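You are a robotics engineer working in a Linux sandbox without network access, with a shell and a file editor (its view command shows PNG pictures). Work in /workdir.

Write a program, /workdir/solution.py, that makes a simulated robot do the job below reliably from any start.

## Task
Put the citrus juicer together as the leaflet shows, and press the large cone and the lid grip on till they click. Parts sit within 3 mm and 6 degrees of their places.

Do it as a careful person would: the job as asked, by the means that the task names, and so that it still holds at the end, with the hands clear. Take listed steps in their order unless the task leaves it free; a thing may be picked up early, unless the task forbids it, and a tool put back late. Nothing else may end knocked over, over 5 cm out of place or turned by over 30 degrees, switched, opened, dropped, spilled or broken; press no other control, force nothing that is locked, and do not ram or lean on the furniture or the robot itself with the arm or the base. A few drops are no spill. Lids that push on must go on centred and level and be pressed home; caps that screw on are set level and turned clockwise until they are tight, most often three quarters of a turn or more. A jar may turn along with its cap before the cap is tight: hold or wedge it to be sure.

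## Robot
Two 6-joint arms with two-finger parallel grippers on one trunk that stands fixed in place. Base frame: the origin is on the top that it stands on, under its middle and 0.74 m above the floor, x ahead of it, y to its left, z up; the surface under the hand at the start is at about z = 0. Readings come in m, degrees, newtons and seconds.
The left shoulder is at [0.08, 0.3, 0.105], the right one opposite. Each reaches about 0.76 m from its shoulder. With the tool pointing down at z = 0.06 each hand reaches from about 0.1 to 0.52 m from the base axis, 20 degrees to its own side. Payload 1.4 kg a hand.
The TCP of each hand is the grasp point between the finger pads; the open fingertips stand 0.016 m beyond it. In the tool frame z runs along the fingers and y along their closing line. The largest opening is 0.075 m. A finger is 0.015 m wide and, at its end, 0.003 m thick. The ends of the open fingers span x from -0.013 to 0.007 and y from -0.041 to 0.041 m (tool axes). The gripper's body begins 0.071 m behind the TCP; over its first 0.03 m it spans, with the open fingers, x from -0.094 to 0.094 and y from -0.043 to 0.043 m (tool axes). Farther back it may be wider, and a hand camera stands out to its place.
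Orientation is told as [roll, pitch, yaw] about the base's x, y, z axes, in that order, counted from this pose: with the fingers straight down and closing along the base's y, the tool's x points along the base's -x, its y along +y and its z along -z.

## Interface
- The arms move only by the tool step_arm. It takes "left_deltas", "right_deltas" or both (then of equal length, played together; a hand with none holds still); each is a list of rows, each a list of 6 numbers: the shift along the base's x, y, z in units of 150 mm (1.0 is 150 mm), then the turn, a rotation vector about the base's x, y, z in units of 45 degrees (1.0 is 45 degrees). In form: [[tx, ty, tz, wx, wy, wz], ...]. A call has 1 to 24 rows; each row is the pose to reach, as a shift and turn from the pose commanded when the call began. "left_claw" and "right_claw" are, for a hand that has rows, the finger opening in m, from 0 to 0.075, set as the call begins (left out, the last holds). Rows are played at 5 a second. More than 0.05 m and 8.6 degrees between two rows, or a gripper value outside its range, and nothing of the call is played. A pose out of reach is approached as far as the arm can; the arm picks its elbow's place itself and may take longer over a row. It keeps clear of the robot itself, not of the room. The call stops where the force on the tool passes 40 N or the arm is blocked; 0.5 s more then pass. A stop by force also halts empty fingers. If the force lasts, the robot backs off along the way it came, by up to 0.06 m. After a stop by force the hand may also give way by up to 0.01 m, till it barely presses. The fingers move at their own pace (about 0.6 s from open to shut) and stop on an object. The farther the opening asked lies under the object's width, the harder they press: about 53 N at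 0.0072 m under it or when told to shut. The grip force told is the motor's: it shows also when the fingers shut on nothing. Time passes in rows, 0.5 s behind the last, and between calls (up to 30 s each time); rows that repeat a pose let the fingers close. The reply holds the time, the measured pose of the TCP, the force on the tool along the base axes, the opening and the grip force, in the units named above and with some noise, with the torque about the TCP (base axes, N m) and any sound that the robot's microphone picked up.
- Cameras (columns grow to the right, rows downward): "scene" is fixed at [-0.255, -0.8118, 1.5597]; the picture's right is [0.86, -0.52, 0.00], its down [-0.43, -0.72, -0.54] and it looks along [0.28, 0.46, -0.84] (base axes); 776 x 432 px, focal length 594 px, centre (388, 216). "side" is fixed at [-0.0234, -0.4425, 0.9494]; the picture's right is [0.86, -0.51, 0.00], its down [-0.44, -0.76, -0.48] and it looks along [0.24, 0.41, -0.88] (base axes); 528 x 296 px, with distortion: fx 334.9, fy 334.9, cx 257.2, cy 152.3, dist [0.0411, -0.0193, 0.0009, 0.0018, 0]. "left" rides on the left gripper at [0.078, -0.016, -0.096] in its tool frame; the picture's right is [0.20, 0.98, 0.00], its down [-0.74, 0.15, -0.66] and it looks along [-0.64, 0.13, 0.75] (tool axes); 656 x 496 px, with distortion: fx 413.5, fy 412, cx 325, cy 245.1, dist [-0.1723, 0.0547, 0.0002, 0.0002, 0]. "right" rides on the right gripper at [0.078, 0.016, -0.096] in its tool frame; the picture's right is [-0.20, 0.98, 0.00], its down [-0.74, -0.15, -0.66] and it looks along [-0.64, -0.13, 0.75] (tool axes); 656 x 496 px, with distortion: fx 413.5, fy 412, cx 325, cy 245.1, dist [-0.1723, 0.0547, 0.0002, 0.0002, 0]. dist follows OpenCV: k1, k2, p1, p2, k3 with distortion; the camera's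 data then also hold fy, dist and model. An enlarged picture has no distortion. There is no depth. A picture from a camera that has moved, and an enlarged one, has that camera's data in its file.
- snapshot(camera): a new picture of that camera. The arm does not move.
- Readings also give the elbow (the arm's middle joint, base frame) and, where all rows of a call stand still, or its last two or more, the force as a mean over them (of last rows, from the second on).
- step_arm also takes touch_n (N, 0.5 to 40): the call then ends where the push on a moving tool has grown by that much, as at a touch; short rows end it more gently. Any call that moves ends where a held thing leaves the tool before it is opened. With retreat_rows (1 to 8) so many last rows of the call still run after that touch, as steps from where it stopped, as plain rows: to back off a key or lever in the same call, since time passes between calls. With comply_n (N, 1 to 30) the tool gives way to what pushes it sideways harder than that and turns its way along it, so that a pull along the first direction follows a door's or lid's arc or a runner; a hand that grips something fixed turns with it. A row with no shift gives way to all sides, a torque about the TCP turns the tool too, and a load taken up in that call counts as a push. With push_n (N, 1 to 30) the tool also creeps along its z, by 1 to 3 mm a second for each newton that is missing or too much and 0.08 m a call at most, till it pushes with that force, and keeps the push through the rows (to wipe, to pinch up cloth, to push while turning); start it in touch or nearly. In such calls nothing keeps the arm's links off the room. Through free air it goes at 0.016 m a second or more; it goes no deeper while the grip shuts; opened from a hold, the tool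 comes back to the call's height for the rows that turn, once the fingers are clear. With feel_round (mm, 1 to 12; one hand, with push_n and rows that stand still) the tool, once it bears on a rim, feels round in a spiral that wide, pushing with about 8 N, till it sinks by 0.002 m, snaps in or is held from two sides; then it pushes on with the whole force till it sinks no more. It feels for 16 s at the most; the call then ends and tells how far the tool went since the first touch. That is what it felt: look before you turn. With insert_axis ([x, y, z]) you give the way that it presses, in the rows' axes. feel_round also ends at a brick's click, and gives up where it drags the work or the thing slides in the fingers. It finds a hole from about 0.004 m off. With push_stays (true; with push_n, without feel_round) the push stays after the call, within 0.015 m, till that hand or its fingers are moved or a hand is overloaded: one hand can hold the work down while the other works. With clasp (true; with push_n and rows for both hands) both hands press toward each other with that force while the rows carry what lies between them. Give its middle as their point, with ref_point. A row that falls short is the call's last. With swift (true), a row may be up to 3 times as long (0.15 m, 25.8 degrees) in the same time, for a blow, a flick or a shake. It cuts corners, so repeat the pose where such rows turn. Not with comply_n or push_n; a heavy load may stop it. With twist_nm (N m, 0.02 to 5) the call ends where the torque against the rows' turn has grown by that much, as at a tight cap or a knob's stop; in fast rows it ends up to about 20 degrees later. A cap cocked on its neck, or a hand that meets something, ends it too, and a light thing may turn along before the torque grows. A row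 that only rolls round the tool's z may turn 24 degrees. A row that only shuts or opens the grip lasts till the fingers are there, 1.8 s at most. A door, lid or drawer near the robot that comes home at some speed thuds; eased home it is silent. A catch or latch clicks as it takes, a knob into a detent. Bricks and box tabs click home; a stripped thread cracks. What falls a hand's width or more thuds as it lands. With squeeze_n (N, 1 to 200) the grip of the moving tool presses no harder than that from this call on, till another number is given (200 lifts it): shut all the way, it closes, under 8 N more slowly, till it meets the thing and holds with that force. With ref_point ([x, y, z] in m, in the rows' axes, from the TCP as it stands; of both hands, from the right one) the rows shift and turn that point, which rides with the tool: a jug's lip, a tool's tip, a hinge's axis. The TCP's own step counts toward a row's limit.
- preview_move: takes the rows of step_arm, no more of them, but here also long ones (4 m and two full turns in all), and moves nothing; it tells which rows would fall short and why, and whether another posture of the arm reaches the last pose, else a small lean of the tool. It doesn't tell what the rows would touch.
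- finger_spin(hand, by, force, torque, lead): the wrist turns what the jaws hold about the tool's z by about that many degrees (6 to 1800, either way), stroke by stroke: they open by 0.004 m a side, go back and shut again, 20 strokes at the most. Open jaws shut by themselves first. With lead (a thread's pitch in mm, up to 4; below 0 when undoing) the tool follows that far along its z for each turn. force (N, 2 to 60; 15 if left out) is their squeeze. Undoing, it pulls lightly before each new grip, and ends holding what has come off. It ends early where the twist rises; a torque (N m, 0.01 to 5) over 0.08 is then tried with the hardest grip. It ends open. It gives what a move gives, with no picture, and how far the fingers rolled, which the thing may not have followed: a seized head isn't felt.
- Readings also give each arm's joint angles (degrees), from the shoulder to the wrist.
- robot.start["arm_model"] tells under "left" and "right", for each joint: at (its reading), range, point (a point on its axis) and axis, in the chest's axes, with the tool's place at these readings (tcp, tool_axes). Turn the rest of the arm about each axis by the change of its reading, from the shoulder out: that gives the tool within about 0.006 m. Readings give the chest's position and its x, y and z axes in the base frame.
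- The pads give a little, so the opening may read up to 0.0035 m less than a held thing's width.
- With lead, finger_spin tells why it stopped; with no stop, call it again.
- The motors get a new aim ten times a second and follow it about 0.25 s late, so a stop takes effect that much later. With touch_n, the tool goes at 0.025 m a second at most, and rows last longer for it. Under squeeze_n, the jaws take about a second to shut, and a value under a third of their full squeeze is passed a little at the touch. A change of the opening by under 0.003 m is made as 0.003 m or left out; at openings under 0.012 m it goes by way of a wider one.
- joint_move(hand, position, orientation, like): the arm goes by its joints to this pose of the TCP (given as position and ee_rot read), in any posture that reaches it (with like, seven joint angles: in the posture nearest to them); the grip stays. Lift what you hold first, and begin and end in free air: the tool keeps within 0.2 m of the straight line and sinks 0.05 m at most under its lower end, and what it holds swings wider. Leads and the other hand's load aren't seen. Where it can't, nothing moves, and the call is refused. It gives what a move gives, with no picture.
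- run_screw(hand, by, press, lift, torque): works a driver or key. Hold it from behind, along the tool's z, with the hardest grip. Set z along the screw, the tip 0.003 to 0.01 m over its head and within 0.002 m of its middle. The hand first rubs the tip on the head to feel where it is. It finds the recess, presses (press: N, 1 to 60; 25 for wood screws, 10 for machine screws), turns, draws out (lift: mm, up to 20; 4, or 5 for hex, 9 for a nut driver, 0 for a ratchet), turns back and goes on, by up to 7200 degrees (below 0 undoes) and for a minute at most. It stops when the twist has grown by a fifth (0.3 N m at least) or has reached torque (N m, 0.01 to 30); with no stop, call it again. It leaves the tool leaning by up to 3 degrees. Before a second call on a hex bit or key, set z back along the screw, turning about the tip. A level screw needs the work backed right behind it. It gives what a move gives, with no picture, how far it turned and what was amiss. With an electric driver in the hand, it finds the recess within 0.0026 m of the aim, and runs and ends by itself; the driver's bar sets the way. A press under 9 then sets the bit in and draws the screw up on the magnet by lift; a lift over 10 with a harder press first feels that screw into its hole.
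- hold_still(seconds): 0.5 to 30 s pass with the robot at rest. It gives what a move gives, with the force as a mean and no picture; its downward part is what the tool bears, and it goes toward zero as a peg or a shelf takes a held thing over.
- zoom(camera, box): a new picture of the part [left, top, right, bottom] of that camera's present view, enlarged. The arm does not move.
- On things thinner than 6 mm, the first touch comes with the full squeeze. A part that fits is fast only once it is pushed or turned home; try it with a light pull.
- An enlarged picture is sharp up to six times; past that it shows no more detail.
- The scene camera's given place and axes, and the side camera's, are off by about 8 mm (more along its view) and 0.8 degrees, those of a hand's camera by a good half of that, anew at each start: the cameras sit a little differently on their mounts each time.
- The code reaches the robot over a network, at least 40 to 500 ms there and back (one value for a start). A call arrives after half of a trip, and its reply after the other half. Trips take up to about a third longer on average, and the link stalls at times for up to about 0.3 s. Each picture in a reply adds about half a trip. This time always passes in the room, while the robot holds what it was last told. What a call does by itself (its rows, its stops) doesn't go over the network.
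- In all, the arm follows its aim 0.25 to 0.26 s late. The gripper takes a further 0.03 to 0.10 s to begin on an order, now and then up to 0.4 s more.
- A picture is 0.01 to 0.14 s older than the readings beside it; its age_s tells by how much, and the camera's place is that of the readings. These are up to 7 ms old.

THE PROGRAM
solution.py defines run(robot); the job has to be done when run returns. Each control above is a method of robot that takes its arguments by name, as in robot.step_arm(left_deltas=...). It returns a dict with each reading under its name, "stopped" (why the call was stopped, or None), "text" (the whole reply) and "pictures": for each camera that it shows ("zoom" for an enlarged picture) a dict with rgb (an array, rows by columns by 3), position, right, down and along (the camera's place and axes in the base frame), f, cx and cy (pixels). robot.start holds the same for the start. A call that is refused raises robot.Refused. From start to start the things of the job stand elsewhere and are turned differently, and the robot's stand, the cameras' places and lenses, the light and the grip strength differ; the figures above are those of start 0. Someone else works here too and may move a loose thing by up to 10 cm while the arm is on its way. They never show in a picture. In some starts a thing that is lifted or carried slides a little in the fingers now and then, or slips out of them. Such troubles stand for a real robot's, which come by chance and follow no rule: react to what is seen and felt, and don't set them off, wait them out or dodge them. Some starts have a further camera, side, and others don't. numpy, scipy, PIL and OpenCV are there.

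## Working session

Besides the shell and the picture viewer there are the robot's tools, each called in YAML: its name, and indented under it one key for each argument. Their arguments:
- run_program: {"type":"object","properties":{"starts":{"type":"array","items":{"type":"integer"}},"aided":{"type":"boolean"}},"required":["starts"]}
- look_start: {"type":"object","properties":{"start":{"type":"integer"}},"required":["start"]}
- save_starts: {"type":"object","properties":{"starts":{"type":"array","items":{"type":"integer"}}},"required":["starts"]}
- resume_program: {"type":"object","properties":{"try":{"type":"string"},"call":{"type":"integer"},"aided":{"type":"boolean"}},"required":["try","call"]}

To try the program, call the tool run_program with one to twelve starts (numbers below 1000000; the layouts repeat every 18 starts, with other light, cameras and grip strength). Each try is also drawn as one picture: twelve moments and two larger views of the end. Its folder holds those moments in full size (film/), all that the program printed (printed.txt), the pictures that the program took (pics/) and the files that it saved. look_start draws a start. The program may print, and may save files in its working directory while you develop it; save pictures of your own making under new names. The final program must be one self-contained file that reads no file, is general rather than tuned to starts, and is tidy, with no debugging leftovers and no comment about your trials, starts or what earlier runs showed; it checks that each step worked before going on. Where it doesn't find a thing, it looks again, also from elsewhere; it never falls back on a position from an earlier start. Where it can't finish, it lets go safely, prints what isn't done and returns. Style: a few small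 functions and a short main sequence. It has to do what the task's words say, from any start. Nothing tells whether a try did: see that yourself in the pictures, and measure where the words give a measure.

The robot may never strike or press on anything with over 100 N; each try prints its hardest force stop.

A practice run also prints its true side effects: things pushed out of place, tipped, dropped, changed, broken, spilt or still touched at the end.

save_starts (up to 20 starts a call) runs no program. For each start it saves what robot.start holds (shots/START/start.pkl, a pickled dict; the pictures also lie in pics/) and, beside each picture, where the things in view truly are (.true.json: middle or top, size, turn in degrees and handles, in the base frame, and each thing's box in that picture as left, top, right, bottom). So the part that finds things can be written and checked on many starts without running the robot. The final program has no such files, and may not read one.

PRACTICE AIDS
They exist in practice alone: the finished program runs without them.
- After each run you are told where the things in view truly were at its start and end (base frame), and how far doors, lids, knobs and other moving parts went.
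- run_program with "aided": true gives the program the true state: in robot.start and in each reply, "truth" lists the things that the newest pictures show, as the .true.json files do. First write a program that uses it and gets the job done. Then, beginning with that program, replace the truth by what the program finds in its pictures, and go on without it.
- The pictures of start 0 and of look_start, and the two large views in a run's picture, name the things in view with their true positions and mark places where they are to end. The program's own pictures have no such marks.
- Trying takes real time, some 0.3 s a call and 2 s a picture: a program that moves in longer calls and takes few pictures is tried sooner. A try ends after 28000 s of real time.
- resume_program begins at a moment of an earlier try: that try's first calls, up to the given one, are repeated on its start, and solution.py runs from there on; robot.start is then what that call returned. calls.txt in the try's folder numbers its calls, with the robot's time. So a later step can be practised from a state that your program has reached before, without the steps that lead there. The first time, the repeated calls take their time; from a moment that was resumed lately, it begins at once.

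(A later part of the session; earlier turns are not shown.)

```bash
cd /workdir && cat src/h_*.py; cat devfoot.py
```

```text
# ---------------------------------------------------------------- taking and laying down

def follow(arm, part):
    """Look at a part on the way to it, and make sure that it is still there."""
    before = part.middle()
    if not arm.eye.look(part, reach=.03):
        part.forget()
        raise Setback(f'the {part.name} is not where it was')
    if norm(part.middle() - before) > .02:
        raise Setback(f'the {part.name} has been moved')


def pick(arm, part, tool):
    """Take a part with the tool at this pose, and lift it."""
    cell, high = arm.cell, rise(arm.cell, part, part.place())
    tips = min(apply(tool @ at, finger.corners)[:, 2].min() for finger, at in arm.solids(span(part))[:2])
    grasp = inv(part.place()) @ raised(tool, max(lowest(part, part.place()) + .001 - tips, 0))
    park(cell.other(arm))
    travel(arm, arm.solve(raised(tool, high))[0], span(part))
    follow(arm, part)
    arm.settle(raised(part.place() @ grasp, high - .012), .003)
    follow(arm, part)
    arm.glide(raised(part.place() @ grasp, .005))
    arm.eye.look(part)
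    if arm.settle(part.place() @ grasp, .001) > .005:
        raise Setback(f'something keeps the fingers from the {part.name}')
    arm.grip(0)
    if abs(arm.opening + .001 - part.design.pinch[2]) > .004:
        raise Setback(f'the fingers missed the {part.name}')
    if lowest(part, part.place()) < .02:
        cell.spots.append(part.middle() * [1, 1, 0])
        cell.front = max(cell.front, part.middle()[0] + part.shape.radius)
    part.hand_to(arm)
    arm.load = part
    part.unsettle(.002, 2 * DEG)
    arm.glide(raised(arm.place(), high))
    arm.eye.look(part, reach=.01)


def holding(arm, at, turn=0., keyed=False):
    """The tool pose that has the load's foot and axis as in this pose. About that axis the load is turned
    from how it is now: by an angle, or till its hexagon is keyed to the pose's."""
    now = arm.load.place()
    now = changed(now, np.r_[(at - now)[:3, 3], turn_between(now[:3, 2], at[:3, 2])])
    if keyed:
        turn = (change(now, at)[3:] @ at[:3, 2] + 30 * DEG) % (60 * DEG) - 30 * DEG
    return now @ pose(Z * turn) @ inv(arm.load.local)


def carry(arm, at, least=0.):
    """Bring the load over a pose. Tells whether the arm, as it holds it, can put it there."""
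    (rating,), (tool,) = ratings(arm, arm.load, at, inv(arm.load.local)[None])
    if rating > least:
        travel(arm, arm.solve(raised(tool, rise(arm.cell, arm.load, at)))[0])
    return rating > least


def release(arm, carrier):
    """Let go of the load, and draw the hand up."""
    part = arm.load
    arm.relax()
    part.hand_to(carrier)
    arm.load = None
    arm.grip(span(part))
    part.unsettle(.002, 2 * DEG)
    arm.glide(raised(arm.place(), rise(arm.cell, part, part.place())))


def lay_down(arm, wished=None):
    """Put the load on the table: near the wished pose, or without one upright if that can be done."""
    part = arm.load
    if wished is None:
        places = stations(arm, part, [0, 20 * DEG, *part.shape.tilts(), 45 * DEG, 135 * DEG])
    else:
        hinge = unit(np.cross(Z, wished[:3, 2]))
        places = [changed(changed(wished, np.r_[0, 0, 0, hinge * tip * DEG]), np.r_[0, 0, 0, Z * turn * DEG])
                  for turn, tip in itertools.product((0, 8, -8, 16, -16), (0, 15, -15))]
    for least, at in itertools.product((.15, 0), places):
        at = raised(at, BOARD - lowest(part, at))
        if carry(arm, at, least):
            arm.eye.look(part, reach=.01)
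            arm.settle(holding(arm, raised(at, .006)), .003)
            arm.glide(holding(arm, raised(at, -.003)), .003, free=False)
            return release(arm, None)
    raise Setback(f'there is no place to put the {part.name} down')


# ---------------------------------------------------------------- putting a part on

def level(cell, part):
    """How high a part's foot is over the base's."""
    return (inv(cell.base.place()) @ part.place())[2, 3]


def misfit(cell, part):
    """How far a part's rim is above its place, or half of how far it is off its axis."""
    at = inv(on_axis(cell, part)) @ part.place()
    return max(norm(at[:2, 3]) / 2, at[2, 3] + part.shape.radius * angle_between(at[:3, 2], Z))


def watch(cell, part):
    """Measure a part and its guide with both cameras. Tells whether one of them shows the part."""
    guides = dict.fromkeys([cell.stack[-1], cell.guide(part, level(cell, part))])
    return any([arm.eye.look(*guides, part, reach=.005) for arm in cell.arms])


def seated(cell, part):
    """Whether a part that stands free on the juicer is home."""
    shown = watch(cell, part)
    return part.clicked if part.design.click else shown and misfit(cell, part) < .005


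def line_up(arm, height, lead):
    """Hold the load a little above a height, where a nod of the shoulder brings it to its axis, shifted by lead."""
    for gap, within in ((.006, .001), (.005, .0005)):
        arm.load.unsettle(.001, DEG)
        watch(arm.cell, arm.load)
        goal = pose(shift=lead) @ holding(arm, on_axis(arm.cell, arm.load, height), keyed=arm.load.shape.keyed)
        _, axes, points = arm.posture(arm.joints)
        nod = axes[1] * gap / np.cross(axes[1], goal[:3, 3] - points[1])[2]
        arm.settle(changed(goal, np.r_[0, 0, 0, nod], points[1]), within, arm.load.local[:3, 3])


def sink(arm, lead, turn):
    """Lower the load along its axis as far as it goes easily, turning it first. Tells whether it is well in."""
    cell, part, before, drift = arm.cell, arm.load, np.inf, np.zeros(3)
    while part.design.seat + .001 < level(cell, part) < before - .004:
        before = level(cell, part)
        at = pose(shift=lead) @ on_axis(cell, part, max(before - .014, part.design.seat - .003))
        goal = pose(shift=-drift) @ holding(arm, at, turn)
        joints, leeway = arm.solve(goal, near=True)
        if turn and (leeway < 2 * DEG or Room(arm, cell.stack, [part]).gaps(joints, arm.opening).min() < .005):
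            return False
        arm.glide(goal, .004, free=False)
        turn, drift = 0., .7 * drift + .4 * (part.place() - at)[:3, 3] * [1, 1, 0]
    return level(cell, part) < part.design.seat + .01


def lower(arm, height, lead):
    """Lower the load through a height. A hexagon that does not go in is turned to and fro till it does."""
    part = arm.load
    arm.nudge(part.place()[:3, 3], Z * (height - .005 - level(arm.cell, part)), *NOD)
    for turn in [0] + part.design.hexagon * ([10] * 4 + [-10] * 8):
        if sink(arm, lead, turn * DEG):
            break


def press(arm):
    """Press the load down, harder and harder, till it clicks."""
    part, tool = arm.load, arm.place()
    for force in range(10, 49, 4):
        with contextlib.suppress(Setback):
            arm.bear_down(raised(tool, arm.place()[2, 3] - tool[2, 3]), force)
        if not arm.load:
            raise Setback(f'the {part.name} slipped out')
        if part.clicked:
            break
    arm.relax()


def centre(arm):
    """Lift the load off its seat by a hair and bring it, within its play, onto the juicer's axis."""
    cell, part = arm.cell, arm.load
    for viewer in cell.arms:
        viewer.eye.look(marker(cell), part)
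    foot = marker(cell).place()[:3, 3]
    shift = foot + cell.base.place()[:3, 2] * (level(cell, part) - level(cell, marker(cell))) - part.place()[:3, 3]
    if .001 < norm(shift) < .006:
        arm.settle(pose(shift=shift + .001 * Z) @ arm.place(), .0007, part.local[:3, 3], free=False)


def hover(arm):
    """Hold the load over the juicer, with the other arm's camera on both, and see that its host is in order."""
    cell, part, watcher = arm.cell, arm.load, arm.cell.other(arm)
    host = cell.guide(part, part.design.entry)
    for _ in range(3):
        if not carry(arm, on_axis(cell, part)):
            raise Setback(f'the {part.name} has turned in the fingers')
        view_from(watcher, np.vstack([part.sample(), host.sample()]), part, slope=25 * DEG, distance=.3)
        if not has_moved(watcher):
            break
    if host in cell.stack:
        host.unsettle(.002, 2 * DEG)
    part.unsettle(.004, 5 * DEG)
    watch(cell, part)
    if host is cell.stack[-1] and misfit(cell, host) > .007:
        cell.stack.pop()
        raise Setback(f'the {host.name} has left its seat')


def insert(arm):
    """Put the load onto the juicer. Where it meets an edge, the soft wrist lets it slide the way that
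    the fingers lean, so it is aimed a little short of the middle."""
    cell, part, design = arm.cell, arm.load, arm.load.design
    hover(arm)
    height = design.entry
    for short in (.001, .003, .001, .004):
        lead = -short * arm.place()[:3, 2] * [1, 1, 0]
        line_up(arm, height, lead)
        lower(arm, height, lead)
        part.unsettle(.001, DEG)
        watch(cell, part)
        if design.click and not part.clicked and level(cell, part) < design.seat + .008:
            press(arm)
        if part.clicked if design.click else misfit(cell, part) < .004:
            centre(arm)
            break
        height = np.clip(level(cell, part), design.seat + .007, design.entry)
    else:
        if level(cell, part) > design.seat + .01:
            arm.glide(raised(arm.place(), rise(cell, part, part.place())), free=False)
            raise Setback(f'the {part.name} does not go on')
    release(arm, cell.base)
    if not seated(cell, part):
        raise Setback(f'the {part.name} does not sit right')
    cell.stack.append(part)


# ---------------------------------------------------------------- the job

TRIES = 10


def advance(cell):
    """Bring the next part to its place, or to a pose on the table from which it gets there."""
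    part = cell.steps[len(cell.stack) - 1]
    if part.carrier is cell.base:
        inspect(cell, part.sample(), part, slope=30 * DEG)
        if seated(cell, part):
            return cell.stack.append(part)
    seek(cell, [part])
    if part.carrier is None:
        examine(cell, part)
    arm, tool, station = plan(cell, part)
    pick(arm, part, tool)
    return insert(arm) if station is None else lay_down(arm, station)


def recover(cell):
    """Free the hands after a setback."""
    for arm in cell.arms:
        with contextlib.suppress(Setback):
            if arm.load:
                lay_down(arm)
            elif arm.opening < WIDEST - .002:
                arm.grip(arm.opening + .02)
                arm.glide(raised(arm.place(), .03), free=False)


def review(cell):
    """See that the parts that were clicked on are still in their places."""
    for part in cell.steps:
        eyes = (inspect(cell, part.sample(), part, slope=slope * DEG) for slope in (25, 45))
        if part.clicked and not any(eye.look(part, reach=.015) for eye in eyes):
            cell.stack.remove(part)
            raise Setback(f'the {part.name} has left its place')


def persist(cell, step, done):
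    """Repeat a step till it is done. After each setback there is more whim in its choices."""
    cell.whim = 0.
    for _ in range(TRIES):
        try:
            step(cell)
        except Setback as setback:
            print(f'{setback}; trying again')
            cell.whim = min(cell.whim + .1, .4)
            recover(cell)
        if done():
            return
    raise Setback('giving up')


def run(robot):
    cell = Cell(robot)
    with contextlib.suppress(Setback):
        wake(cell)
    try:
        persist(cell, survey, lambda: cell.shaft.known and cell.handle.known)
        for part in cell.steps:
            persist(cell, advance, lambda: part in cell.stack)
        review(cell)
    except Setback as setback:
        print(f'{setback}. Not in place:', ', '.join(part.name for part in cell.steps if part not in cell.stack))
        recover(cell)
    for arm in cell.arms:
        with contextlib.suppress(Setback):
            park(arm)


# ======== development only
import pickle, time, traceback
TRIES = 7
LOG = []; TRUTH = {}; OUT = []
TNAME = {'base': 'juicer motor base', 'shaft': 'drive shaft', 'jug': 'juice jug', 'collar': 'green collar', 'strainer': 'white strainer', 'pulp disc': 'pulp disc', 'small cone': 'small cone', 'large cone': 'large cone', 'lid': 'juicer lid', 'lid grip': 'lid grip'}
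def say(*a): OUT.append(' '.join(str(x) for x in a))
def mm(v): return np.round(np.asarray(v) * 1e3, 1)
def dg(v): return np.round(np.asarray(v) / DEG, 1)
def truepose(t):
    at = pose(Z * t['yaw'] * DEG, t['centre'])
    return at @ pose(shift=[-.019 * ('jug' in t['name']), 0, -t['size'][2] / 2])
def wrap(owner, name, after=None, before=None):
    get = globals().get if owner is None else lambda n: getattr(owner, n)
    old = get(name)
    if old is None: return
    def new(*a, **k):
        if before: before(*a, **k)
        r = old(*a, **k)
        if after: after(r, *a, **k)
        return r
    if owner is None: globals()[name] = new
    else: setattr(owner, name, new)
NCALL = [0]; NOW = [0]; PIC = [None, -1]
def _call(r, cell, control, **k):
    NCALL[0] += 1; NOW[0] = r.get('t', NOW[0])
    for t in r.get('truth') or []: TRUTH[t['name']] = dict(t, call=NCALL[0])
    LOG.append(('call', NCALL[0], control, k, {n: v for n, v in r.items() if n != 'pictures'}))
    if control != 'zoom':
        ex = [l for l in r['text'].split('\n') if l and not l.startswith(('t:', 'left_', 'right_', 'chest', 'left joints', 'right joints', 'truth'))]
        side = 'left' if 'left_deltas' in k or k.get('hand') == 'left' else 'right'; arm = cell.arms[side == 'right']
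        rel = ''
        if arm.load and cell.base.known and norm((arm.load.place() - cell.base.place())[:2, 3]) < .03:
            l = inv(cell.base.place()) @ arm.load.place(); rel = f'load {mm(l[:3,3])} {dg(l[:2,2])}'
        say(f"#{NCALL[0]} t{NOW[0]:.0f} {side[0]} n{len(k.get(side+'_deltas',[]))}", mm(arm.place()[:3, 3]), 'F', np.round(r[side + '_wrist_force']).astype(int), 'w', mm(arm.opening), rel, ex or '')
wrap(Cell, 'call', _call)
def _picture(v, eye, *a):
    PIC[1] += 1; v.n = PIC[1]; arm = eye.carrier or eye.cell.arms[0]
    LOG.append(('pic', PIC[1], eye.name, dict(jpg=cv2.imencode('.jpg', v.rgb, [cv2.IMWRITE_JPEG_QUALITY, 92, cv2.IMWRITE_JPEG_SAMPLING_FACTOR, cv2.IMWRITE_JPEG_SAMPLING_FACTOR_444])[1].tobytes(), at=v.at, f=v.f, centre=v.centre, call=NCALL[0], tool=arm.place(), opening=arm.opening, joints=[a.joints for a in eye.cell.arms], truth={n: t for n, t in TRUTH.items() if n in TNAME.values()})))
wrap(Eye, 'picture', _picture)
_fit = fit
class Fit2(Fit): pass
def fit(view, *a):
    f = Fit2(*_fit(view, *a)); f.view = view; f.blockers = view.blockers; return f
_absorb = Eye.absorb
def absorb(self, part, found, **k):
    v = found.view; guess = part.place(); doubt = self.doubt(part)
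    uv = v.edges(part.shape, found.at).uv
    LOG.append(('fit', v.n, part.name, dict(score=found.score, at=found.at, guess=guess, cam=v.at.copy(), uv=uv.astype(np.float32), cov=found.cov, doubt=doubt, carrier=getattr(part.carrier, 'side', getattr(part.carrier, 'name', None)),
        blockers=[(next((n for n, s in SHAPES.items() if s is b), None), at) for b, at in found.blockers])))
    inn = v.at[:3, :3].T @ (part.shape.middle(found.at) - part.middle())
    ok = _absorb(self, part, found, **k); t = TRUTH.get(TNAME.get(part.name.replace('holder', 'shaft'))); b = TRUTH.get('juicer motor base'); err = ''
    if t and t['call'] >= NCALL[0] - 3:
        tm = np.array(t['centre']) - (pose(Z * t['yaw'] * DEG)[:3, 0] * .019 if 'jug' in t['name'] else 0)
        err = f"err {mm(part.middle() - tm)} tilt {dg(angle_between(part.place()[:3,2], Z))}/{t['tilt']}"
        if b and norm((tm - b['centre'])[:2]) < .03: err += f" true {mm(tm - b['centre'] + Z * (.0375 - part.shape.height / 2))}"
    if t and part.shape.keyed or part.name in ('socket', 'handle'):
        t = t or (b if part.name == 'socket' else TRUTH.get('juice jug'))
        if t: err += f" yaw {dg(np.arctan2(*part.place()[1::-1, 0]))}/{t['yaw']}"
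    say(f"   p{v.n} {self.name[0]} {part.name}: {'ok' if ok else 'NO'} {found.score:.2f} n{len(uv)} inn {mm(inn)} {dg(angle_between(found.at[:3,2], guess[:3,2]))} sd {mm(np.sqrt(np.diag(doubt)[:3].max()))}", err)
    return ok
Eye.absorb = absorb
SHAPES = {n: s for n, s in list(globals().items()) if isinstance(s, (Shape, Solid))} | {'F0': FINGERS[0], 'F1': FINGERS[1]} | {f'H{i}': h for i, h in enumerate(HAND)}
for _n in ('pick', 'insert', 'survey', 'set_down', 'seek', 'examine', 'press', 'release', 'lay_down', 'lower', 'line_up', 'centre'):
    wrap(None, _n, before=lambda *a, _n=_n, **k: say('==', _n, *[getattr(x, 'name', getattr(x, 'side', '')) for x in a]))
_init = Setback.__init__
def _setback(self, *a): say('!! SETBACK', *a); _init(self, *a)
Setback.__init__ = _setback
def _plan(r, cell, part): say('== plan', part.name, r[0].side, 'tilt', dg(np.arccos(-r[1][2, 2])), 'to', r[2] if r[2] is None else (mm(r[2][:3, 3]), np.round(r[2][:3, 2], 2)))
wrap(None, 'misfit', lambda r, cell, part: say('   misfit', part.name, mm(r), mm((inv(on_axis(cell, part)) @ part.place())[:3, 3]), dg((inv(on_axis(cell, part)) @ part.place())[:2, 2])))
wrap(None, 'plan', _plan)
wrap(None, 'sink', before=lambda arm, lead, turn: turn and say('== twist', dg(turn)))
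wrap(None, 'detect', lambda r, eye, views, part, fallen, *a: say('   detect', eye.name, part.name, fallen, part.known and round(part.trust, 2)))
wrap(Belief, 'surprise', lambda r, *a: r > 20 and say('   SURPRISE', round(r)))
wrap(None, 'has_moved', lambda r, *a: r and say('!! MOVED   the juicer has moved'))
_run = run
def run(robot):
    np.set_printoptions(precision=4, suppress=True, linewidth=200)
    for t in robot.start.get('truth') or []: TRUTH[t['name']] = dict(t, call=0)
    LOG.append(('start', {k: v for k, v in robot.start.items() if k != 'pictures'}))
    try: _run(robot)
    except Exception: say(traceback.format_exc())
    finally:
        pickle.dump(LOG, open('log.pkl', 'wb')); open('out.txt', 'w').write('\n'.join(OUT))
        print('calls', NCALL[0], 't', NOW[0], 'cpu', round(time.process_time()))
```

run_program:
  starts: [108,113,114,109,112,117,111,124,122,116,119,110]
  aided: true

```text
start 108: the program ran to its end; ended at 1116 s after 550 calls; force stops 0; side effects: none; picture: runs/026_start108/film.png
truly, at the start (base frame, m): juicer motor base middle [0.399, -0.002, 0.038], turned -80.0 degrees; drive shaft middle [0.255, 0.159, 0.062], turned -85.0 degrees; juice jug middle [0.249, 0.348, 0.051], turned -111.0 degrees; green collar middle [0.325, 0.186, 0.015], turned 65.0 degrees; white strainer middle [0.297, -0.355, 0.028], turned -90.0 degrees; pulp disc middle [0.468, 0.221, 0.017], turned 10.0 degrees; small cone middle [0.202, -0.181, 0.03], turned 148.0 degrees; juicer lid middle [0.445, -0.21, 0.045], turned -90.0 degrees; large cone middle [0.418, 0.401, 0.037], turned -66.0 degrees; lid grip middle [0.445, -0.342, 0.019], turned -15.0 degrees; blue drying board middle [0.365, 0.288, 0.017], turned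 -85.0 degrees; blue drying board middle [0.375, -0.28, 0.004], turned -90.0 degrees; red napkin middle [0.308, -0.572, 0.021], its own corners [[0.313, -0.552, 0.001], [0.404, -0.596, 0.002], [0.371, -0.49, 0.001], [0.207, -0.534, 0.001]], 33% lying open; juicer leaflet middle [0.669, -0.011, 0.133], turned -90.0 degrees
truly, at the end (base frame, m): juicer motor base middle [0.399, -0.002, 0.038], turned -80.0 degrees; juice jug middle [0.381, 0.002, 0.098], turned 169.0 degrees; white strainer middle [0.4, -0.002, 0.14], turned -31.0 degrees; pulp disc middle [0.4, -0.002, 0.132], turned -21.0 degrees; small cone middle [0.401, -0.002, 0.163], turned 96.0 degrees; juicer lid middle [0.4, -0.002, 0.19], turned -59.0 degrees; large cone middle [0.401, -0.002, 0.172], turned -110.0 degrees; lid grip middle [0.4, -0.002, 0.225], turned 37.0 degrees; blue drying board middle [0.375, -0.28, 0.004], turned -90.0 degrees; blue drying board middle [0.365, 0.288, 0.017], turned -85.0 degrees; red napkin middle [0.308, -0.572, 0.021], its own corners [[0.313, -0.552, 0.001], [0.404, -0.596, 0.002], [0.371, -0.49, 0.001], [0.207, -0.534, 0.001]], 33% lying open
the small cone is not where it was; trying again
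calls 550 t 1116.4 cpu 177

start 113: the program ran to its end; ended at 1327 s after 561 calls; force stops 0; side effects: none; picture: runs/026_start113/film.png
truly, at the start (base frame, m): juicer motor base middle [0.409, 0.009, 0.038], turned 179.0 degrees; drive shaft middle [0.255, 0.16, 0.062], turned -90.0 degrees; juice jug middle [0.249, 0.368, 0.051], turned 121.0 degrees; green collar middle [0.345, 0.137, 0.015], turned 111.0 degrees; white strainer middle [0.287, -0.338, 0.028], turned -89.0 degrees; pulp disc middle [0.465, 0.19, 0.017], turned -90.0 degrees; small cone middle [0.148, -0.134, 0.023], turned 88.0 degrees; juicer lid middle [0.432, -0.19, 0.045], turned -89.0 degrees; large cone middle [0.558, 0.294, 0.034], turned 105.0 degrees; lid grip middle [0.448, -0.466, 0.011], turned 165.0 degrees; blue drying board middle [0.375, 0.28, 0.017], turned -90.0 degrees; blue drying board middle [0.364, -0.261, 0.004], turned -89.0 degrees; red napkin middle [0.308, -0.572, 0.021], its own corners [[0.313, -0.552, 0.001], [0.404, -0.596, 0.002], [0.371, -0.49, 0.001], [0.207, -0.534, 0.001]], 33% lying open; juicer leaflet middle [0.669, 0.004, 0.133], turned -88.0 degrees
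truly, at the end (base frame, m): juicer motor base middle [0.409, 0.009, 0.038], turned 179.0 degrees; drive shaft middle [0.408, 0.009, 0.109], turned -60.0 degrees; juice jug middle [0.42, 0.024, 0.098], turned 52.0 degrees; green collar middle [0.408, 0.009, 0.109], turned 132.0 degrees; white strainer middle [0.408, 0.008, 0.14], turned -50.0 degrees; pulp disc middle [0.407, 0.009, 0.132], turned -114.0 degrees; small cone middle [0.408, 0.008, 0.163], turned 120.0 degrees; juicer lid middle [0.411, 0.004, 0.194], turned -63.0 degrees; large cone middle [0.408, 0.008, 0.172], turned 62.0 degrees; lid grip middle [0.412, 0.002, 0.229], turned -149.0 degrees; blue drying board middle [0.364, -0.261, 0.004], turned -89.0 degrees; blue drying board middle [0.375, 0.28, 0.017], turned -90.0 degrees; red napkin middle [0.308, -0.572, 0.02], its own corners [[0.313, -0.553, 0.001], [0.404, -0.595, 0.002], [0.371, -0.49, 0.001], [0.207, -0.534, 0.001]], 33% lying open
no way is free; trying again
calls 561 t 1326.9 cpu 430

start 114: the program ran to its end; ended at 1110 s after 549 calls; force stops 0; side effects: none; picture: runs/026_start114/film.png
truly, at the start (base frame, m): juicer motor base middle [0.411, 0.145, 0.038], turned -90.0 degrees; drive shaft middle [0.245, 0.286, 0.062], turned -91.0 degrees; juice jug middle [0.222, 0.498, 0.051], turned 36.0 degrees; green collar middle [0.315, 0.337, 0.015], turned -104.0 degrees; white strainer middle [0.282, -0.211, 0.028], turned -89.0 degrees; pulp disc middle [0.456, 0.313, 0.017], turned -91.0 degrees; small cone middle [0.209, -0.035, 0.031], turned -146.0 degrees; juicer lid middle [0.428, -0.064, 0.045], turned -89.0 degrees; large cone middle [0.507, 0.451, 0.037], turned 133.0 degrees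; lid grip middle [0.412, -0.213, 0.019], turned 48.0 degrees; blue drying board middle [0.367, 0.404, 0.017], turned -91.0 degrees; blue drying board middle [0.359, -0.135, 0.004], turned -89.0 degrees; red napkin middle [0.308, -0.472, 0.021], its own corners [[0.313, -0.452, 0.001], [0.404, -0.496, 0.002], [0.371, -0.39, 0.001], [0.207, -0.434, 0.001]], 33% lying open; juicer leaflet middle [0.655, 0.132, 0.133], turned -92.0 degrees
truly, at the end (base frame, m): juicer motor base middle [0.411, 0.145, 0.038], turned -90.0 degrees; drive shaft middle [0.411, 0.145, 0.109], turned -91.0 degrees; juice jug middle [0.426, 0.132, 0.098], turned -41.0 degrees; green collar middle [0.411, 0.145, 0.109], turned -134.0 degrees; white strainer middle [0.412, 0.145, 0.14], turned -49.0 degrees; pulp disc middle [0.411, 0.145, 0.132], turned -113.0 degrees; small cone middle [0.411, 0.145, 0.163], turned -89.0 degrees; juicer lid middle [0.412, 0.144, 0.19], turned -64.0 degrees; large cone middle [0.411, 0.145, 0.172], turned 94.0 degrees; lid grip middle [0.412, 0.144, 0.225], turned 83.0 degrees; red napkin middle [0.308, -0.472, 0.021], its own corners [[0.313, -0.452, 0.001], [0.404, -0.496, 0.002], [0.371, -0.39, 0.001], [0.207, -0.434, 0.001]], 33% lying open; blue drying board middle [0.367, 0.404, 0.017], turned -91.0 degrees; blue drying board middle [0.359, -0.135, 0.004], turned -89.0 degrees
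calls 549 t 1109.8 cpu 228

start 109: the program ran to its end; ended at 1242 s after 503 calls; force stops 0; side effects: none; picture: runs/026_start109/film.png
truly, at the start (base frame, m): juicer motor base middle [0.395, 0.005, 0.038], turned -96.0 degrees; drive shaft middle [0.254, 0.17, 0.062], turned -89.0 degrees; juice jug middle [0.247, 0.408, 0.051], turned -62.0 degrees; green collar middle [0.336, 0.231, 0.015], turned 12.0 degrees; white strainer middle [0.293, -0.342, 0.028], turned -90.0 degrees; pulp disc middle [0.439, 0.161, 0.017], turned 177.0 degrees; small cone middle [0.216, -0.173, 0.031], turned -147.0 degrees; juicer lid middle [0.44, -0.196, 0.045], turned -90.0 degrees; large cone middle [0.415, 0.349, 0.037], turned -130.0 degrees; lid grip middle [0.528, -0.453, 0.016], turned 1.0 degrees; blue drying board middle [0.372, 0.292, 0.017], turned -89.0 degrees; blue drying board middle [0.371, -0.266, 0.004], turned -90.0 degrees; red napkin middle [0.308, -0.572, 0.021], its own corners [[0.313, -0.552, 0.001], [0.404, -0.596, 0.002], [0.371, -0.49, 0.001], [0.207, -0.534, 0.001]], 33% lying open; juicer leaflet middle [0.665, -0.033, 0.133], turned -93.0 degrees
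truly, at the end (base frame, m): juicer motor base middle [0.395, 0.005, 0.038], turned -96.0 degrees; juice jug middle [0.376, 0.001, 0.098], turned -166.0 degrees; green collar middle [0.394, 0.005, 0.109], turned -10.0 degrees; white strainer middle [0.394, 0.005, 0.14], turned -28.0 degrees; pulp disc middle [0.394, 0.005, 0.132], turned 150.0 degrees; small cone middle [0.394, 0.006, 0.163], turned -94.0 degrees; juicer lid middle [0.394, 0.005, 0.19], turned -59.0 degrees; large cone middle [0.394, 0.006, 0.172], turned -158.0 degrees; lid grip middle [0.394, 0.005, 0.225], turned 77.0 degrees; blue drying board middle [0.372, 0.292, 0.017], turned -89.0 degrees; blue drying board middle [0.371, -0.266, 0.004], turned -90.0 degrees; red napkin middle [0.308, -0.572, 0.021], its own corners [[0.313, -0.552, 0.001], [0.404, -0.596, 0.002], [0.371, -0.49, 0.001], [0.207, -0.534, 0.001]], 33% lying open
calls 503 t 1241.4 cpu 231

start 112: the program ran to its end; ended at 1060 s after 502 calls; force stops 0; side effects: none; picture: runs/026_start112/film.png
truly, at the start (base frame, m): juicer motor base middle [0.364, -0.011, 0.038], turned -85.0 degrees; drive shaft middle [0.233, 0.163, 0.062], turned -93.0 degrees; juice jug middle [0.269, 0.397, 0.051], turned -24.0 degrees; green collar middle [0.316, 0.2, 0.015], turned 11.0 degrees; white strainer middle [0.297, -0.355, 0.028], turned -90.0 degrees; pulp disc middle [0.445, 0.182, 0.017], turned -93.0 degrees; small cone middle [0.192, -0.147, 0.028], turned -143.0 degrees; juicer lid middle [0.445, -0.21, 0.045], turned -90.0 degrees; large cone middle [0.504, 0.304, 0.037], turned 8.0 degrees; lid grip middle [0.554, -0.381, 0.015], turned 113.0 degrees; blue drying board middle [0.36,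 0.277, 0.017], turned -93.0 degrees; blue drying board middle [0.375, -0.28, 0.004], turned -90.0 degrees; red napkin middle [0.308, -0.572, 0.021], its own corners [[0.313, -0.552, 0.001], [0.404, -0.596, 0.002], [0.371, -0.49, 0.001], [0.207, -0.534, 0.001]], 33% lying open; juicer leaflet middle [0.653, -0.013, 0.133], turned -90.0 degrees
truly, at the end (base frame, m): juicer motor base middle [0.364, -0.011, 0.038], turned -85.0 degrees; drive shaft middle [0.366, -0.012, 0.109], turned -83.0 degrees; juice jug middle [0.36, -0.029, 0.098], turned -108.0 degrees; green collar middle [0.366, -0.012, 0.109], turned -9.0 degrees; white strainer middle [0.366, -0.012, 0.14], turned -24.0 degrees; pulp disc middle [0.367, -0.012, 0.132], turned -117.0 degrees; small cone middle [0.366, -0.013, 0.163], turned -143.0 degrees; juicer lid middle [0.366, -0.012, 0.19], turned -68.0 degrees; large cone middle [0.366, -0.013, 0.172], turned -37.0 degrees; lid grip middle [0.366, -0.012, 0.225], turned 163.0 degrees; blue drying board middle [0.36, 0.277, 0.017], turned -93.0 degrees; blue drying board middle [0.375, -0.28, 0.004], turned -90.0 degrees; red napkin middle [0.308, -0.572, 0.021], its own corners [[0.313, -0.552, 0.001], [0.404, -0.596, 0.002], [0.371, -0.49, 0.001], [0.207, -0.534, 0.001]], 33% lying open
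calls 502 t 1059.8 cpu 179

start 117: the program ran to its end; ended at 1095 s after 508 calls; force stops 0; side effects: none; picture: runs/026_start117/film.png
truly, at the start (base frame, m): juicer motor base middle [0.444, 0.066, 0.038], turned -84.0 degrees; drive shaft middle [0.24, 0.216, 0.062], turned -86.0 degrees; juice jug middle [0.286, 0.427, 0.051], turned -6.0 degrees; green collar middle [0.344, 0.215, 0.015], turned 68.0 degrees; white strainer middle [0.297, -0.305, 0.028], turned -90.0 degrees; pulp disc middle [0.447, 0.259, 0.017], turned -86.0 degrees; small cone middle [0.126, -0.093, 0.023], turned -147.0 degrees; juicer lid middle [0.445, -0.16, 0.045], turned -90.0 degrees; large cone middle [0.473, 0.377, 0.037], turned 81.0 degrees; lid grip middle [0.562, -0.282, 0.015], turned -105.0 degrees; blue drying board middle [0.352, 0.343, 0.017], turned -86.0 degrees; blue drying board middle [0.375, -0.23, 0.004], turned -90.0 degrees; red napkin middle [0.308, -0.522, 0.021], its own corners [[0.313, -0.502, 0.001], [0.404, -0.546, 0.002], [0.371, -0.44, 0.001], [0.207, -0.484, 0.001]], 33% lying open; juicer leaflet middle [0.676, 0.092, 0.133], turned -91.0 degrees
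truly, at the end (base frame, m): juicer motor base middle [0.444, 0.066, 0.038], turned -84.0 degrees; drive shaft middle [0.443, 0.066, 0.109], turned -144.0 degrees; juice jug middle [0.452, 0.049, 0.098], turned -66.0 degrees; green collar middle [0.443, 0.066, 0.109], turned 52.0 degrees; white strainer middle [0.443, 0.066, 0.14], turned -45.0 degrees; pulp disc middle [0.442, 0.066, 0.132], turned -116.0 degrees; small cone middle [0.442, 0.066, 0.163], turned -83.0 degrees; juicer lid middle [0.442, 0.066, 0.19], turned -75.0 degrees; large cone middle [0.442, 0.066, 0.172], turned 45.0 degrees; lid grip middle [0.442, 0.066, 0.225], turned -150.0 degrees; blue drying board middle [0.352, 0.343, 0.017], turned -86.0 degrees; red napkin middle [0.308, -0.522, 0.021], its own corners [[0.313, -0.502, 0.001], [0.404, -0.546, 0.002], [0.371, -0.44, 0.001], [0.207, -0.484, 0.001]], 33% lying open; blue drying board middle [0.375, -0.23, 0.004], turned -90.0 degrees
calls 508 t 1094.8 cpu 274

start 111: the program ran to its end; ended at 1061 s after 494 calls; force stops 0; side effects: none; picture: runs/026_start111/film.png
truly, at the start (base frame, m): juicer motor base middle [0.332, -0.038, 0.038], turned -100.0 degrees; drive shaft middle [0.18, 0.141, 0.062], turned -94.0 degrees; juice jug middle [0.24, 0.361, 0.051], turned -16.0 degrees; green collar middle [0.275, 0.19, 0.015], turned -138.0 degrees; white strainer middle [0.228, -0.41, 0.028], turned -91.0 degrees; pulp disc middle [0.384, 0.167, 0.017], turned 83.0 degrees; small cone middle [0.15, -0.197, 0.031], turned -19.0 degrees; juicer lid middle [0.379, -0.268, 0.045], turned -91.0 degrees; large cone middle [0.495, 0.325, 0.034], turned 78.0 degrees; lid grip middle [0.437, -0.414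, 0.019], turned 98.0 degrees; blue drying board middle [0.308, 0.252, 0.017], turned -94.0 degrees; blue drying board middle [0.307, -0.336, 0.004], turned -91.0 degrees; juicer leaflet middle [0.612, -0.014, 0.133], turned -89.0 degrees; red napkin middle [0.258, -0.622, 0.021], its own corners [[0.263, -0.602, 0.001], [0.354, -0.646, 0.002], [0.321, -0.54, 0.001], [0.157, -0.584, 0.001]], 33% lying open
truly, at the end (base frame, m): juicer motor base middle [0.332, -0.038, 0.038], turned -100.0 degrees; drive shaft middle [0.332, -0.038, 0.109], turned -99.0 degrees; juice jug middle [0.326, -0.057, 0.098], turned -107.0 degrees; green collar middle [0.332, -0.038, 0.109], turned -152.0 degrees; white strainer middle [0.332, -0.037, 0.14], turned -32.0 degrees; pulp disc middle [0.332, -0.037, 0.132], turned 53.0 degrees; small cone middle [0.332, -0.037, 0.163], turned 21.0 degrees; juicer lid middle [0.332, -0.037, 0.19], turned -59.0 degrees; large cone middle [0.332, -0.037, 0.172], turned 13.0 degrees; lid grip middle [0.332, -0.037, 0.225], turned 165.0 degrees; blue drying board middle [0.307, -0.336, 0.004], turned -91.0 degrees; blue drying board middle [0.308, 0.252, 0.017], turned -94.0 degrees; red napkin middle [0.258, -0.622, 0.021], its own corners [[0.263, -0.602, 0.001], [0.354, -0.646, 0.002], [0.321, -0.54, 0.001], [0.157, -0.584, 0.001]], 33% lying open
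the lid slipped out; trying again
calls 494 t 1060.5 cpu 182

start 124: the program ran to its end; ended at 1212 s after 537 calls; force stops 0; side effects: none; picture: runs/026_start124/film.png
truly, at the start (base frame, m): juicer motor base middle [0.385, 0.097, 0.038], turned -1.0 degrees; drive shaft middle [0.257, 0.276, 0.062], turned -89.0 degrees; juice jug middle [0.21, 0.475, 0.051], turned -51.0 degrees; green collar middle [0.324, 0.284, 0.015], turned -167.0 degrees; white strainer middle [0.263, -0.27, 0.028], turned 180.0 degrees; pulp disc middle [0.444, 0.313, 0.017], turned -136.0 degrees; small cone middle [0.232, -0.07, 0.031], turned 46.0 degrees; juicer lid middle [0.445, -0.11, 0.045], turned -90.0 degrees; large cone middle [0.527, 0.48, 0.037], turned -119.0 degrees; lid grip middle [0.494, -0.304, 0.019], turned 116.0 degrees; blue drying board middle [0.375, 0.398, 0.017], turned -89.0 degrees; blue drying board middle [0.375, -0.18, 0.004], turned -90.0 degrees; red napkin middle [0.308, -0.472, 0.021], its own corners [[0.313, -0.452, 0.001], [0.404, -0.496, 0.002], [0.371, -0.39, 0.001], [0.207, -0.434, 0.001]], 33% lying open; juicer leaflet middle [0.665, 0.123, 0.133], turned -93.0 degrees
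truly, at the end (base frame, m): juicer motor base middle [0.462, 0.145, 0.038], turned -3.0 degrees; drive shaft middle [0.463, 0.145, 0.109], turned -124.0 degrees; juice jug middle [0.452, 0.13, 0.098], turned -126.0 degrees; green collar middle [0.464, 0.145, 0.109], turned -172.0 degrees; white strainer middle [0.464, 0.145, 0.14], turned -154.0 degrees; pulp disc middle [0.465, 0.146, 0.132], turned -149.0 degrees; small cone middle [0.465, 0.145, 0.163], turned 114.0 degrees; juicer lid middle [0.464, 0.146, 0.19], turned -58.0 degrees; large cone middle [0.465, 0.145, 0.172], turned -150.0 degrees; lid grip middle [0.464, 0.146, 0.225], turned -156.0 degrees; red napkin middle [0.308, -0.472, 0.021], its own corners [[0.313, -0.452, 0.001], [0.404, -0.496, 0.002], [0.371, -0.39, 0.001], [0.207, -0.434, 0.001]], 33% lying open; blue drying board middle [0.375, 0.398, 0.017], turned -89.0 degrees; blue drying board middle [0.375, -0.18, 0.004], turned -90.0 degrees
calls 537 t 1211.7 cpu 247

start 122: the program ran to its end; ended at 1177 s after 522 calls; force stops 0; side effects: none; picture: runs/026_start122/film.png
truly, at the start (base frame, m): juicer motor base middle [0.326, 0.215, 0.038], turned 4.0 degrees; drive shaft middle [0.244, 0.369, 0.062], turned -85.0 degrees; juice jug middle [0.228, 0.595, 0.051], turned 127.0 degrees; green collar middle [0.349, 0.356, 0.015], turned -132.0 degrees; white strainer middle [0.278, -0.158, 0.028], turned -90.0 degrees; pulp disc middle [0.451, 0.418, 0.017], turned -85.0 degrees; small cone middle [0.221, 0.076, 0.031], turned -116.0 degrees; juicer lid middle [0.425, -0.013, 0.045], turned -90.0 degrees; large cone middle [0.408, 0.629, 0.037], turned -73.0 degrees; lid grip middle [0.499,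 -0.174, 0.019], turned -96.0 degrees; red napkin middle [0.308, -0.372, 0.021], its own corners [[0.313, -0.352, 0.001], [0.404, -0.396, 0.002], [0.371, -0.29, 0.001], [0.207, -0.334, 0.001]], 33% lying open; blue drying board middle [0.353, 0.499, 0.017], turned -85.0 degrees; blue drying board middle [0.355, -0.083, 0.004], turned -90.0 degrees; juicer leaflet middle [0.654, 0.223, 0.133], turned -92.0 degrees
truly, at the end (base frame, m): juicer motor base middle [0.388, 0.238, 0.038], turned 5.0 degrees; drive shaft middle [0.388, 0.237, 0.109], turned -118.0 degrees; juice jug middle [0.398, 0.254, 0.098], turned 61.0 degrees; green collar middle [0.388, 0.237, 0.109], turned -76.0 degrees; white strainer middle [0.388, 0.237, 0.14], turned -48.0 degrees; pulp disc middle [0.387, 0.237, 0.132], turned -119.0 degrees; small cone middle [0.388, 0.236, 0.163], turned -57.0 degrees; juicer lid middle [0.388, 0.237, 0.19], turned -60.0 degrees; large cone middle [0.388, 0.236, 0.172], turned -122.0 degrees; lid grip middle [0.388, 0.237, 0.225], turned -65.0 degrees; red napkin middle [0.308, -0.372, 0.021], its own corners [[0.313, -0.352, 0.001], [0.404, -0.396, 0.002], [0.371, -0.29, 0.001], [0.207, -0.334, 0.001]], 33% lying open; blue drying board middle [0.353, 0.499, 0.017], turned -85.0 degrees; blue drying board middle [0.355, -0.083, 0.004], turned -90.0 degrees; juicer leaflet middle [0.654, 0.223, 0.133], turned -92.0 degrees
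calls 522 t 1177.0 cpu 193

start 116: the program ran to its end; ended at 1066 s after 520 calls; force stops 0; side effects: none; picture: runs/026_start116/film.png
truly, at the start (base frame, m): juicer motor base middle [0.36, -0.098, 0.038], turned -89.0 degrees; drive shaft middle [0.255, 0.06, 0.062], turned -90.0 degrees; juice jug middle [0.245, 0.301, 0.051], turned 146.0 degrees; green collar middle [0.348, 0.135, 0.015], turned 131.0 degrees; white strainer middle [0.265, -0.452, 0.028], turned -95.0 degrees; pulp disc middle [0.465, 0.09, 0.017], turned -90.0 degrees; small cone middle [0.139, 0.02, 0.023], turned -163.0 degrees; juicer lid middle [0.425, -0.32, 0.045], turned -95.0 degrees; large cone middle [0.532, 0.273, 0.037], turned 41.0 degrees; lid grip middle [0.387, -0.508, 0.019], turned -62.0 degrees; blue drying board middle [0.375, 0.18, 0.017], turned -90.0 degrees; blue drying board middle [0.349, -0.384, 0.004], turned -95.0 degrees; juicer leaflet middle [0.663, -0.079, 0.133], turned -90.0 degrees; red napkin middle [0.308, -0.672, 0.021], its own corners [[0.313, -0.652, 0.001], [0.404, -0.696, 0.002], [0.371, -0.59, 0.001], [0.207, -0.634, 0.001]], 33% lying open
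truly, at the end (base frame, m): juicer motor base middle [0.36, -0.098, 0.038], turned -89.0 degrees; drive shaft middle [0.36, -0.099, 0.109], turned -146.0 degrees; juice jug middle [0.371, -0.082, 0.098], turned 57.0 degrees; green collar middle [0.361, -0.098, 0.109], turned 105.0 degrees; white strainer middle [0.361, -0.098, 0.14], turned -36.0 degrees; pulp disc middle [0.36, -0.099, 0.132], turned -120.0 degrees; small cone middle [0.36, -0.099, 0.163], turned 158.0 degrees; juicer lid middle [0.361, -0.099, 0.19], turned -66.0 degrees; large cone middle [0.36, -0.099, 0.172], turned -17.0 degrees; lid grip middle [0.361, -0.099, 0.225], turned -5.0 degrees; blue drying board middle [0.349, -0.384, 0.004], turned -95.0 degrees; blue drying board middle [0.375, 0.18, 0.017], turned -90.0 degrees; red napkin middle [0.308, -0.672, 0.021], its own corners [[0.313, -0.652, 0.001], [0.404, -0.696, 0.002], [0.371, -0.59, 0.001], [0.207, -0.634, 0.001]], 33% lying open
calls 520 t 1066.2 cpu 186

start 119: the program ran to its end; ended at 1275 s after 543 calls; force stops 0; side effects: none; picture: runs/026_start119/film.png
truly, at the start (base frame, m): juicer motor base middle [0.392, 0.1, 0.038], turned 179.0 degrees; drive shaft middle [0.223, 0.268, 0.062], turned -96.0 degrees; juice jug middle [0.232, 0.481, 0.051], turned 132.0 degrees; green collar middle [0.288, 0.272, 0.015], turned -17.0 degrees; white strainer middle [0.297, -0.255, 0.028], turned -90.0 degrees; pulp disc middle [0.386, 0.268, 0.017], turned 86.0 degrees; small cone middle [0.115, -0.04, 0.023], turned 86.0 degrees; juicer lid middle [0.445, -0.11, 0.045], turned -90.0 degrees; large cone middle [0.482, 0.432, 0.037], turned -56.0 degrees; lid grip middle [0.489, -0.304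, 0.019], turned 89.0 degrees; blue drying board middle [0.355, 0.375, 0.017], turned -96.0 degrees; blue drying board middle [0.375, -0.18, 0.004], turned -90.0 degrees; red napkin middle [0.308, -0.472, 0.021], its own corners [[0.313, -0.452, 0.001], [0.404, -0.496, 0.002], [0.371, -0.39, 0.001], [0.207, -0.434, 0.001]], 33% lying open; juicer leaflet middle [0.668, 0.095, 0.133], turned -88.0 degrees
truly, at the end (base frame, m): juicer motor base middle [0.392, 0.1, 0.038], turned 179.0 degrees; drive shaft middle [0.391, 0.1, 0.109], turned -123.0 degrees; juice jug middle [0.402, 0.116, 0.098], turned 58.0 degrees; green collar middle [0.392, 0.1, 0.109], turned -42.0 degrees; white strainer middle [0.391, 0.1, 0.14], turned -44.0 degrees; pulp disc middle [0.39, 0.101, 0.132], turned 65.0 degrees; small cone middle [0.391, 0.1, 0.163], turned 179.0 degrees; juicer lid middle [0.39, 0.101, 0.19], turned -75.0 degrees; large cone middle [0.391, 0.1, 0.172], turned -108.0 degrees; lid grip middle [0.39, 0.101, 0.225], turned 133.0 degrees; red napkin middle [0.308, -0.472, 0.021], its own corners [[0.313, -0.452, 0.001], [0.404, -0.496, 0.002], [0.371, -0.39, 0.001], [0.207, -0.434, 0.001]], 33% lying open; blue drying board middle [0.355, 0.375, 0.017], turned -96.0 degrees; blue drying board middle [0.375, -0.18, 0.004], turned -90.0 degrees
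the pulp disc is not where it was; trying again
calls 543 t 1274.8 cpu 174

start 110: the program ran to its end; ended at 1028 s after 509 calls; force stops 0; side effects: none; picture: runs/026_start110/film.png
truly, at the start (base frame, m): juicer motor base middle [0.341, 0.015, 0.038], turned -10.0 degrees; drive shaft middle [0.247, 0.176, 0.062], turned -91.0 degrees; juice jug middle [0.239, 0.431, 0.051], turned -145.0 degrees; green collar middle [0.331, 0.25, 0.015], turned -131.0 degrees; white strainer middle [0.297, -0.355, 0.028], turned -90.0 degrees; pulp disc middle [0.462, 0.183, 0.017], turned 7.0 degrees; small cone middle [0.101, -0.123, 0.023], turned 151.0 degrees; juicer lid middle [0.445, -0.21, 0.045], turned -90.0 degrees; large cone middle [0.434, 0.392, 0.037], turned 112.0 degrees; lid grip middle [0.486, -0.334, 0.019], turned -73.0 degrees; blue drying board middle [0.369, 0.294, 0.017], turned -91.0 degrees; blue drying board middle [0.375, -0.28, 0.004], turned -90.0 degrees; red napkin middle [0.308, -0.572, 0.021], its own corners [[0.313, -0.552, 0.001], [0.404, -0.596, 0.002], [0.371, -0.49, 0.001], [0.207, -0.534, 0.001]], 33% lying open; juicer leaflet middle [0.672, 0.073, 0.133], turned -91.0 degrees
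truly, at the end (base frame, m): juicer motor base middle [0.341, 0.015, 0.038], turned -10.0 degrees; drive shaft middle [0.34, 0.015, 0.109], turned -70.0 degrees; juice jug middle [0.326, 0.028, 0.098], turned 137.0 degrees; green collar middle [0.34, 0.015, 0.109], turned -166.0 degrees; white strainer middle [0.34, 0.015, 0.14], turned -34.0 degrees; pulp disc middle [0.339, 0.016, 0.132], turned -28.0 degrees; small cone middle [0.339, 0.015, 0.163], turned -129.0 degrees; juicer lid middle [0.34, 0.015, 0.19], turned -51.0 degrees; large cone middle [0.339, 0.015, 0.172], turned 95.0 degrees; lid grip middle [0.34, 0.015, 0.225], turned -20.0 degrees; blue drying board middle [0.375, -0.28, 0.004], turned -90.0 degrees; blue drying board middle [0.369, 0.294, 0.017], turned -91.0 degrees; red napkin middle [0.308, -0.572, 0.021], its own corners [[0.313, -0.552, 0.001], [0.404, -0.596, 0.002], [0.371, -0.49, 0.001], [0.207, -0.534, 0.001]], 33% lying open
the large cone is not where it was; trying again
calls 509 t 1028.4 cpu 200
```

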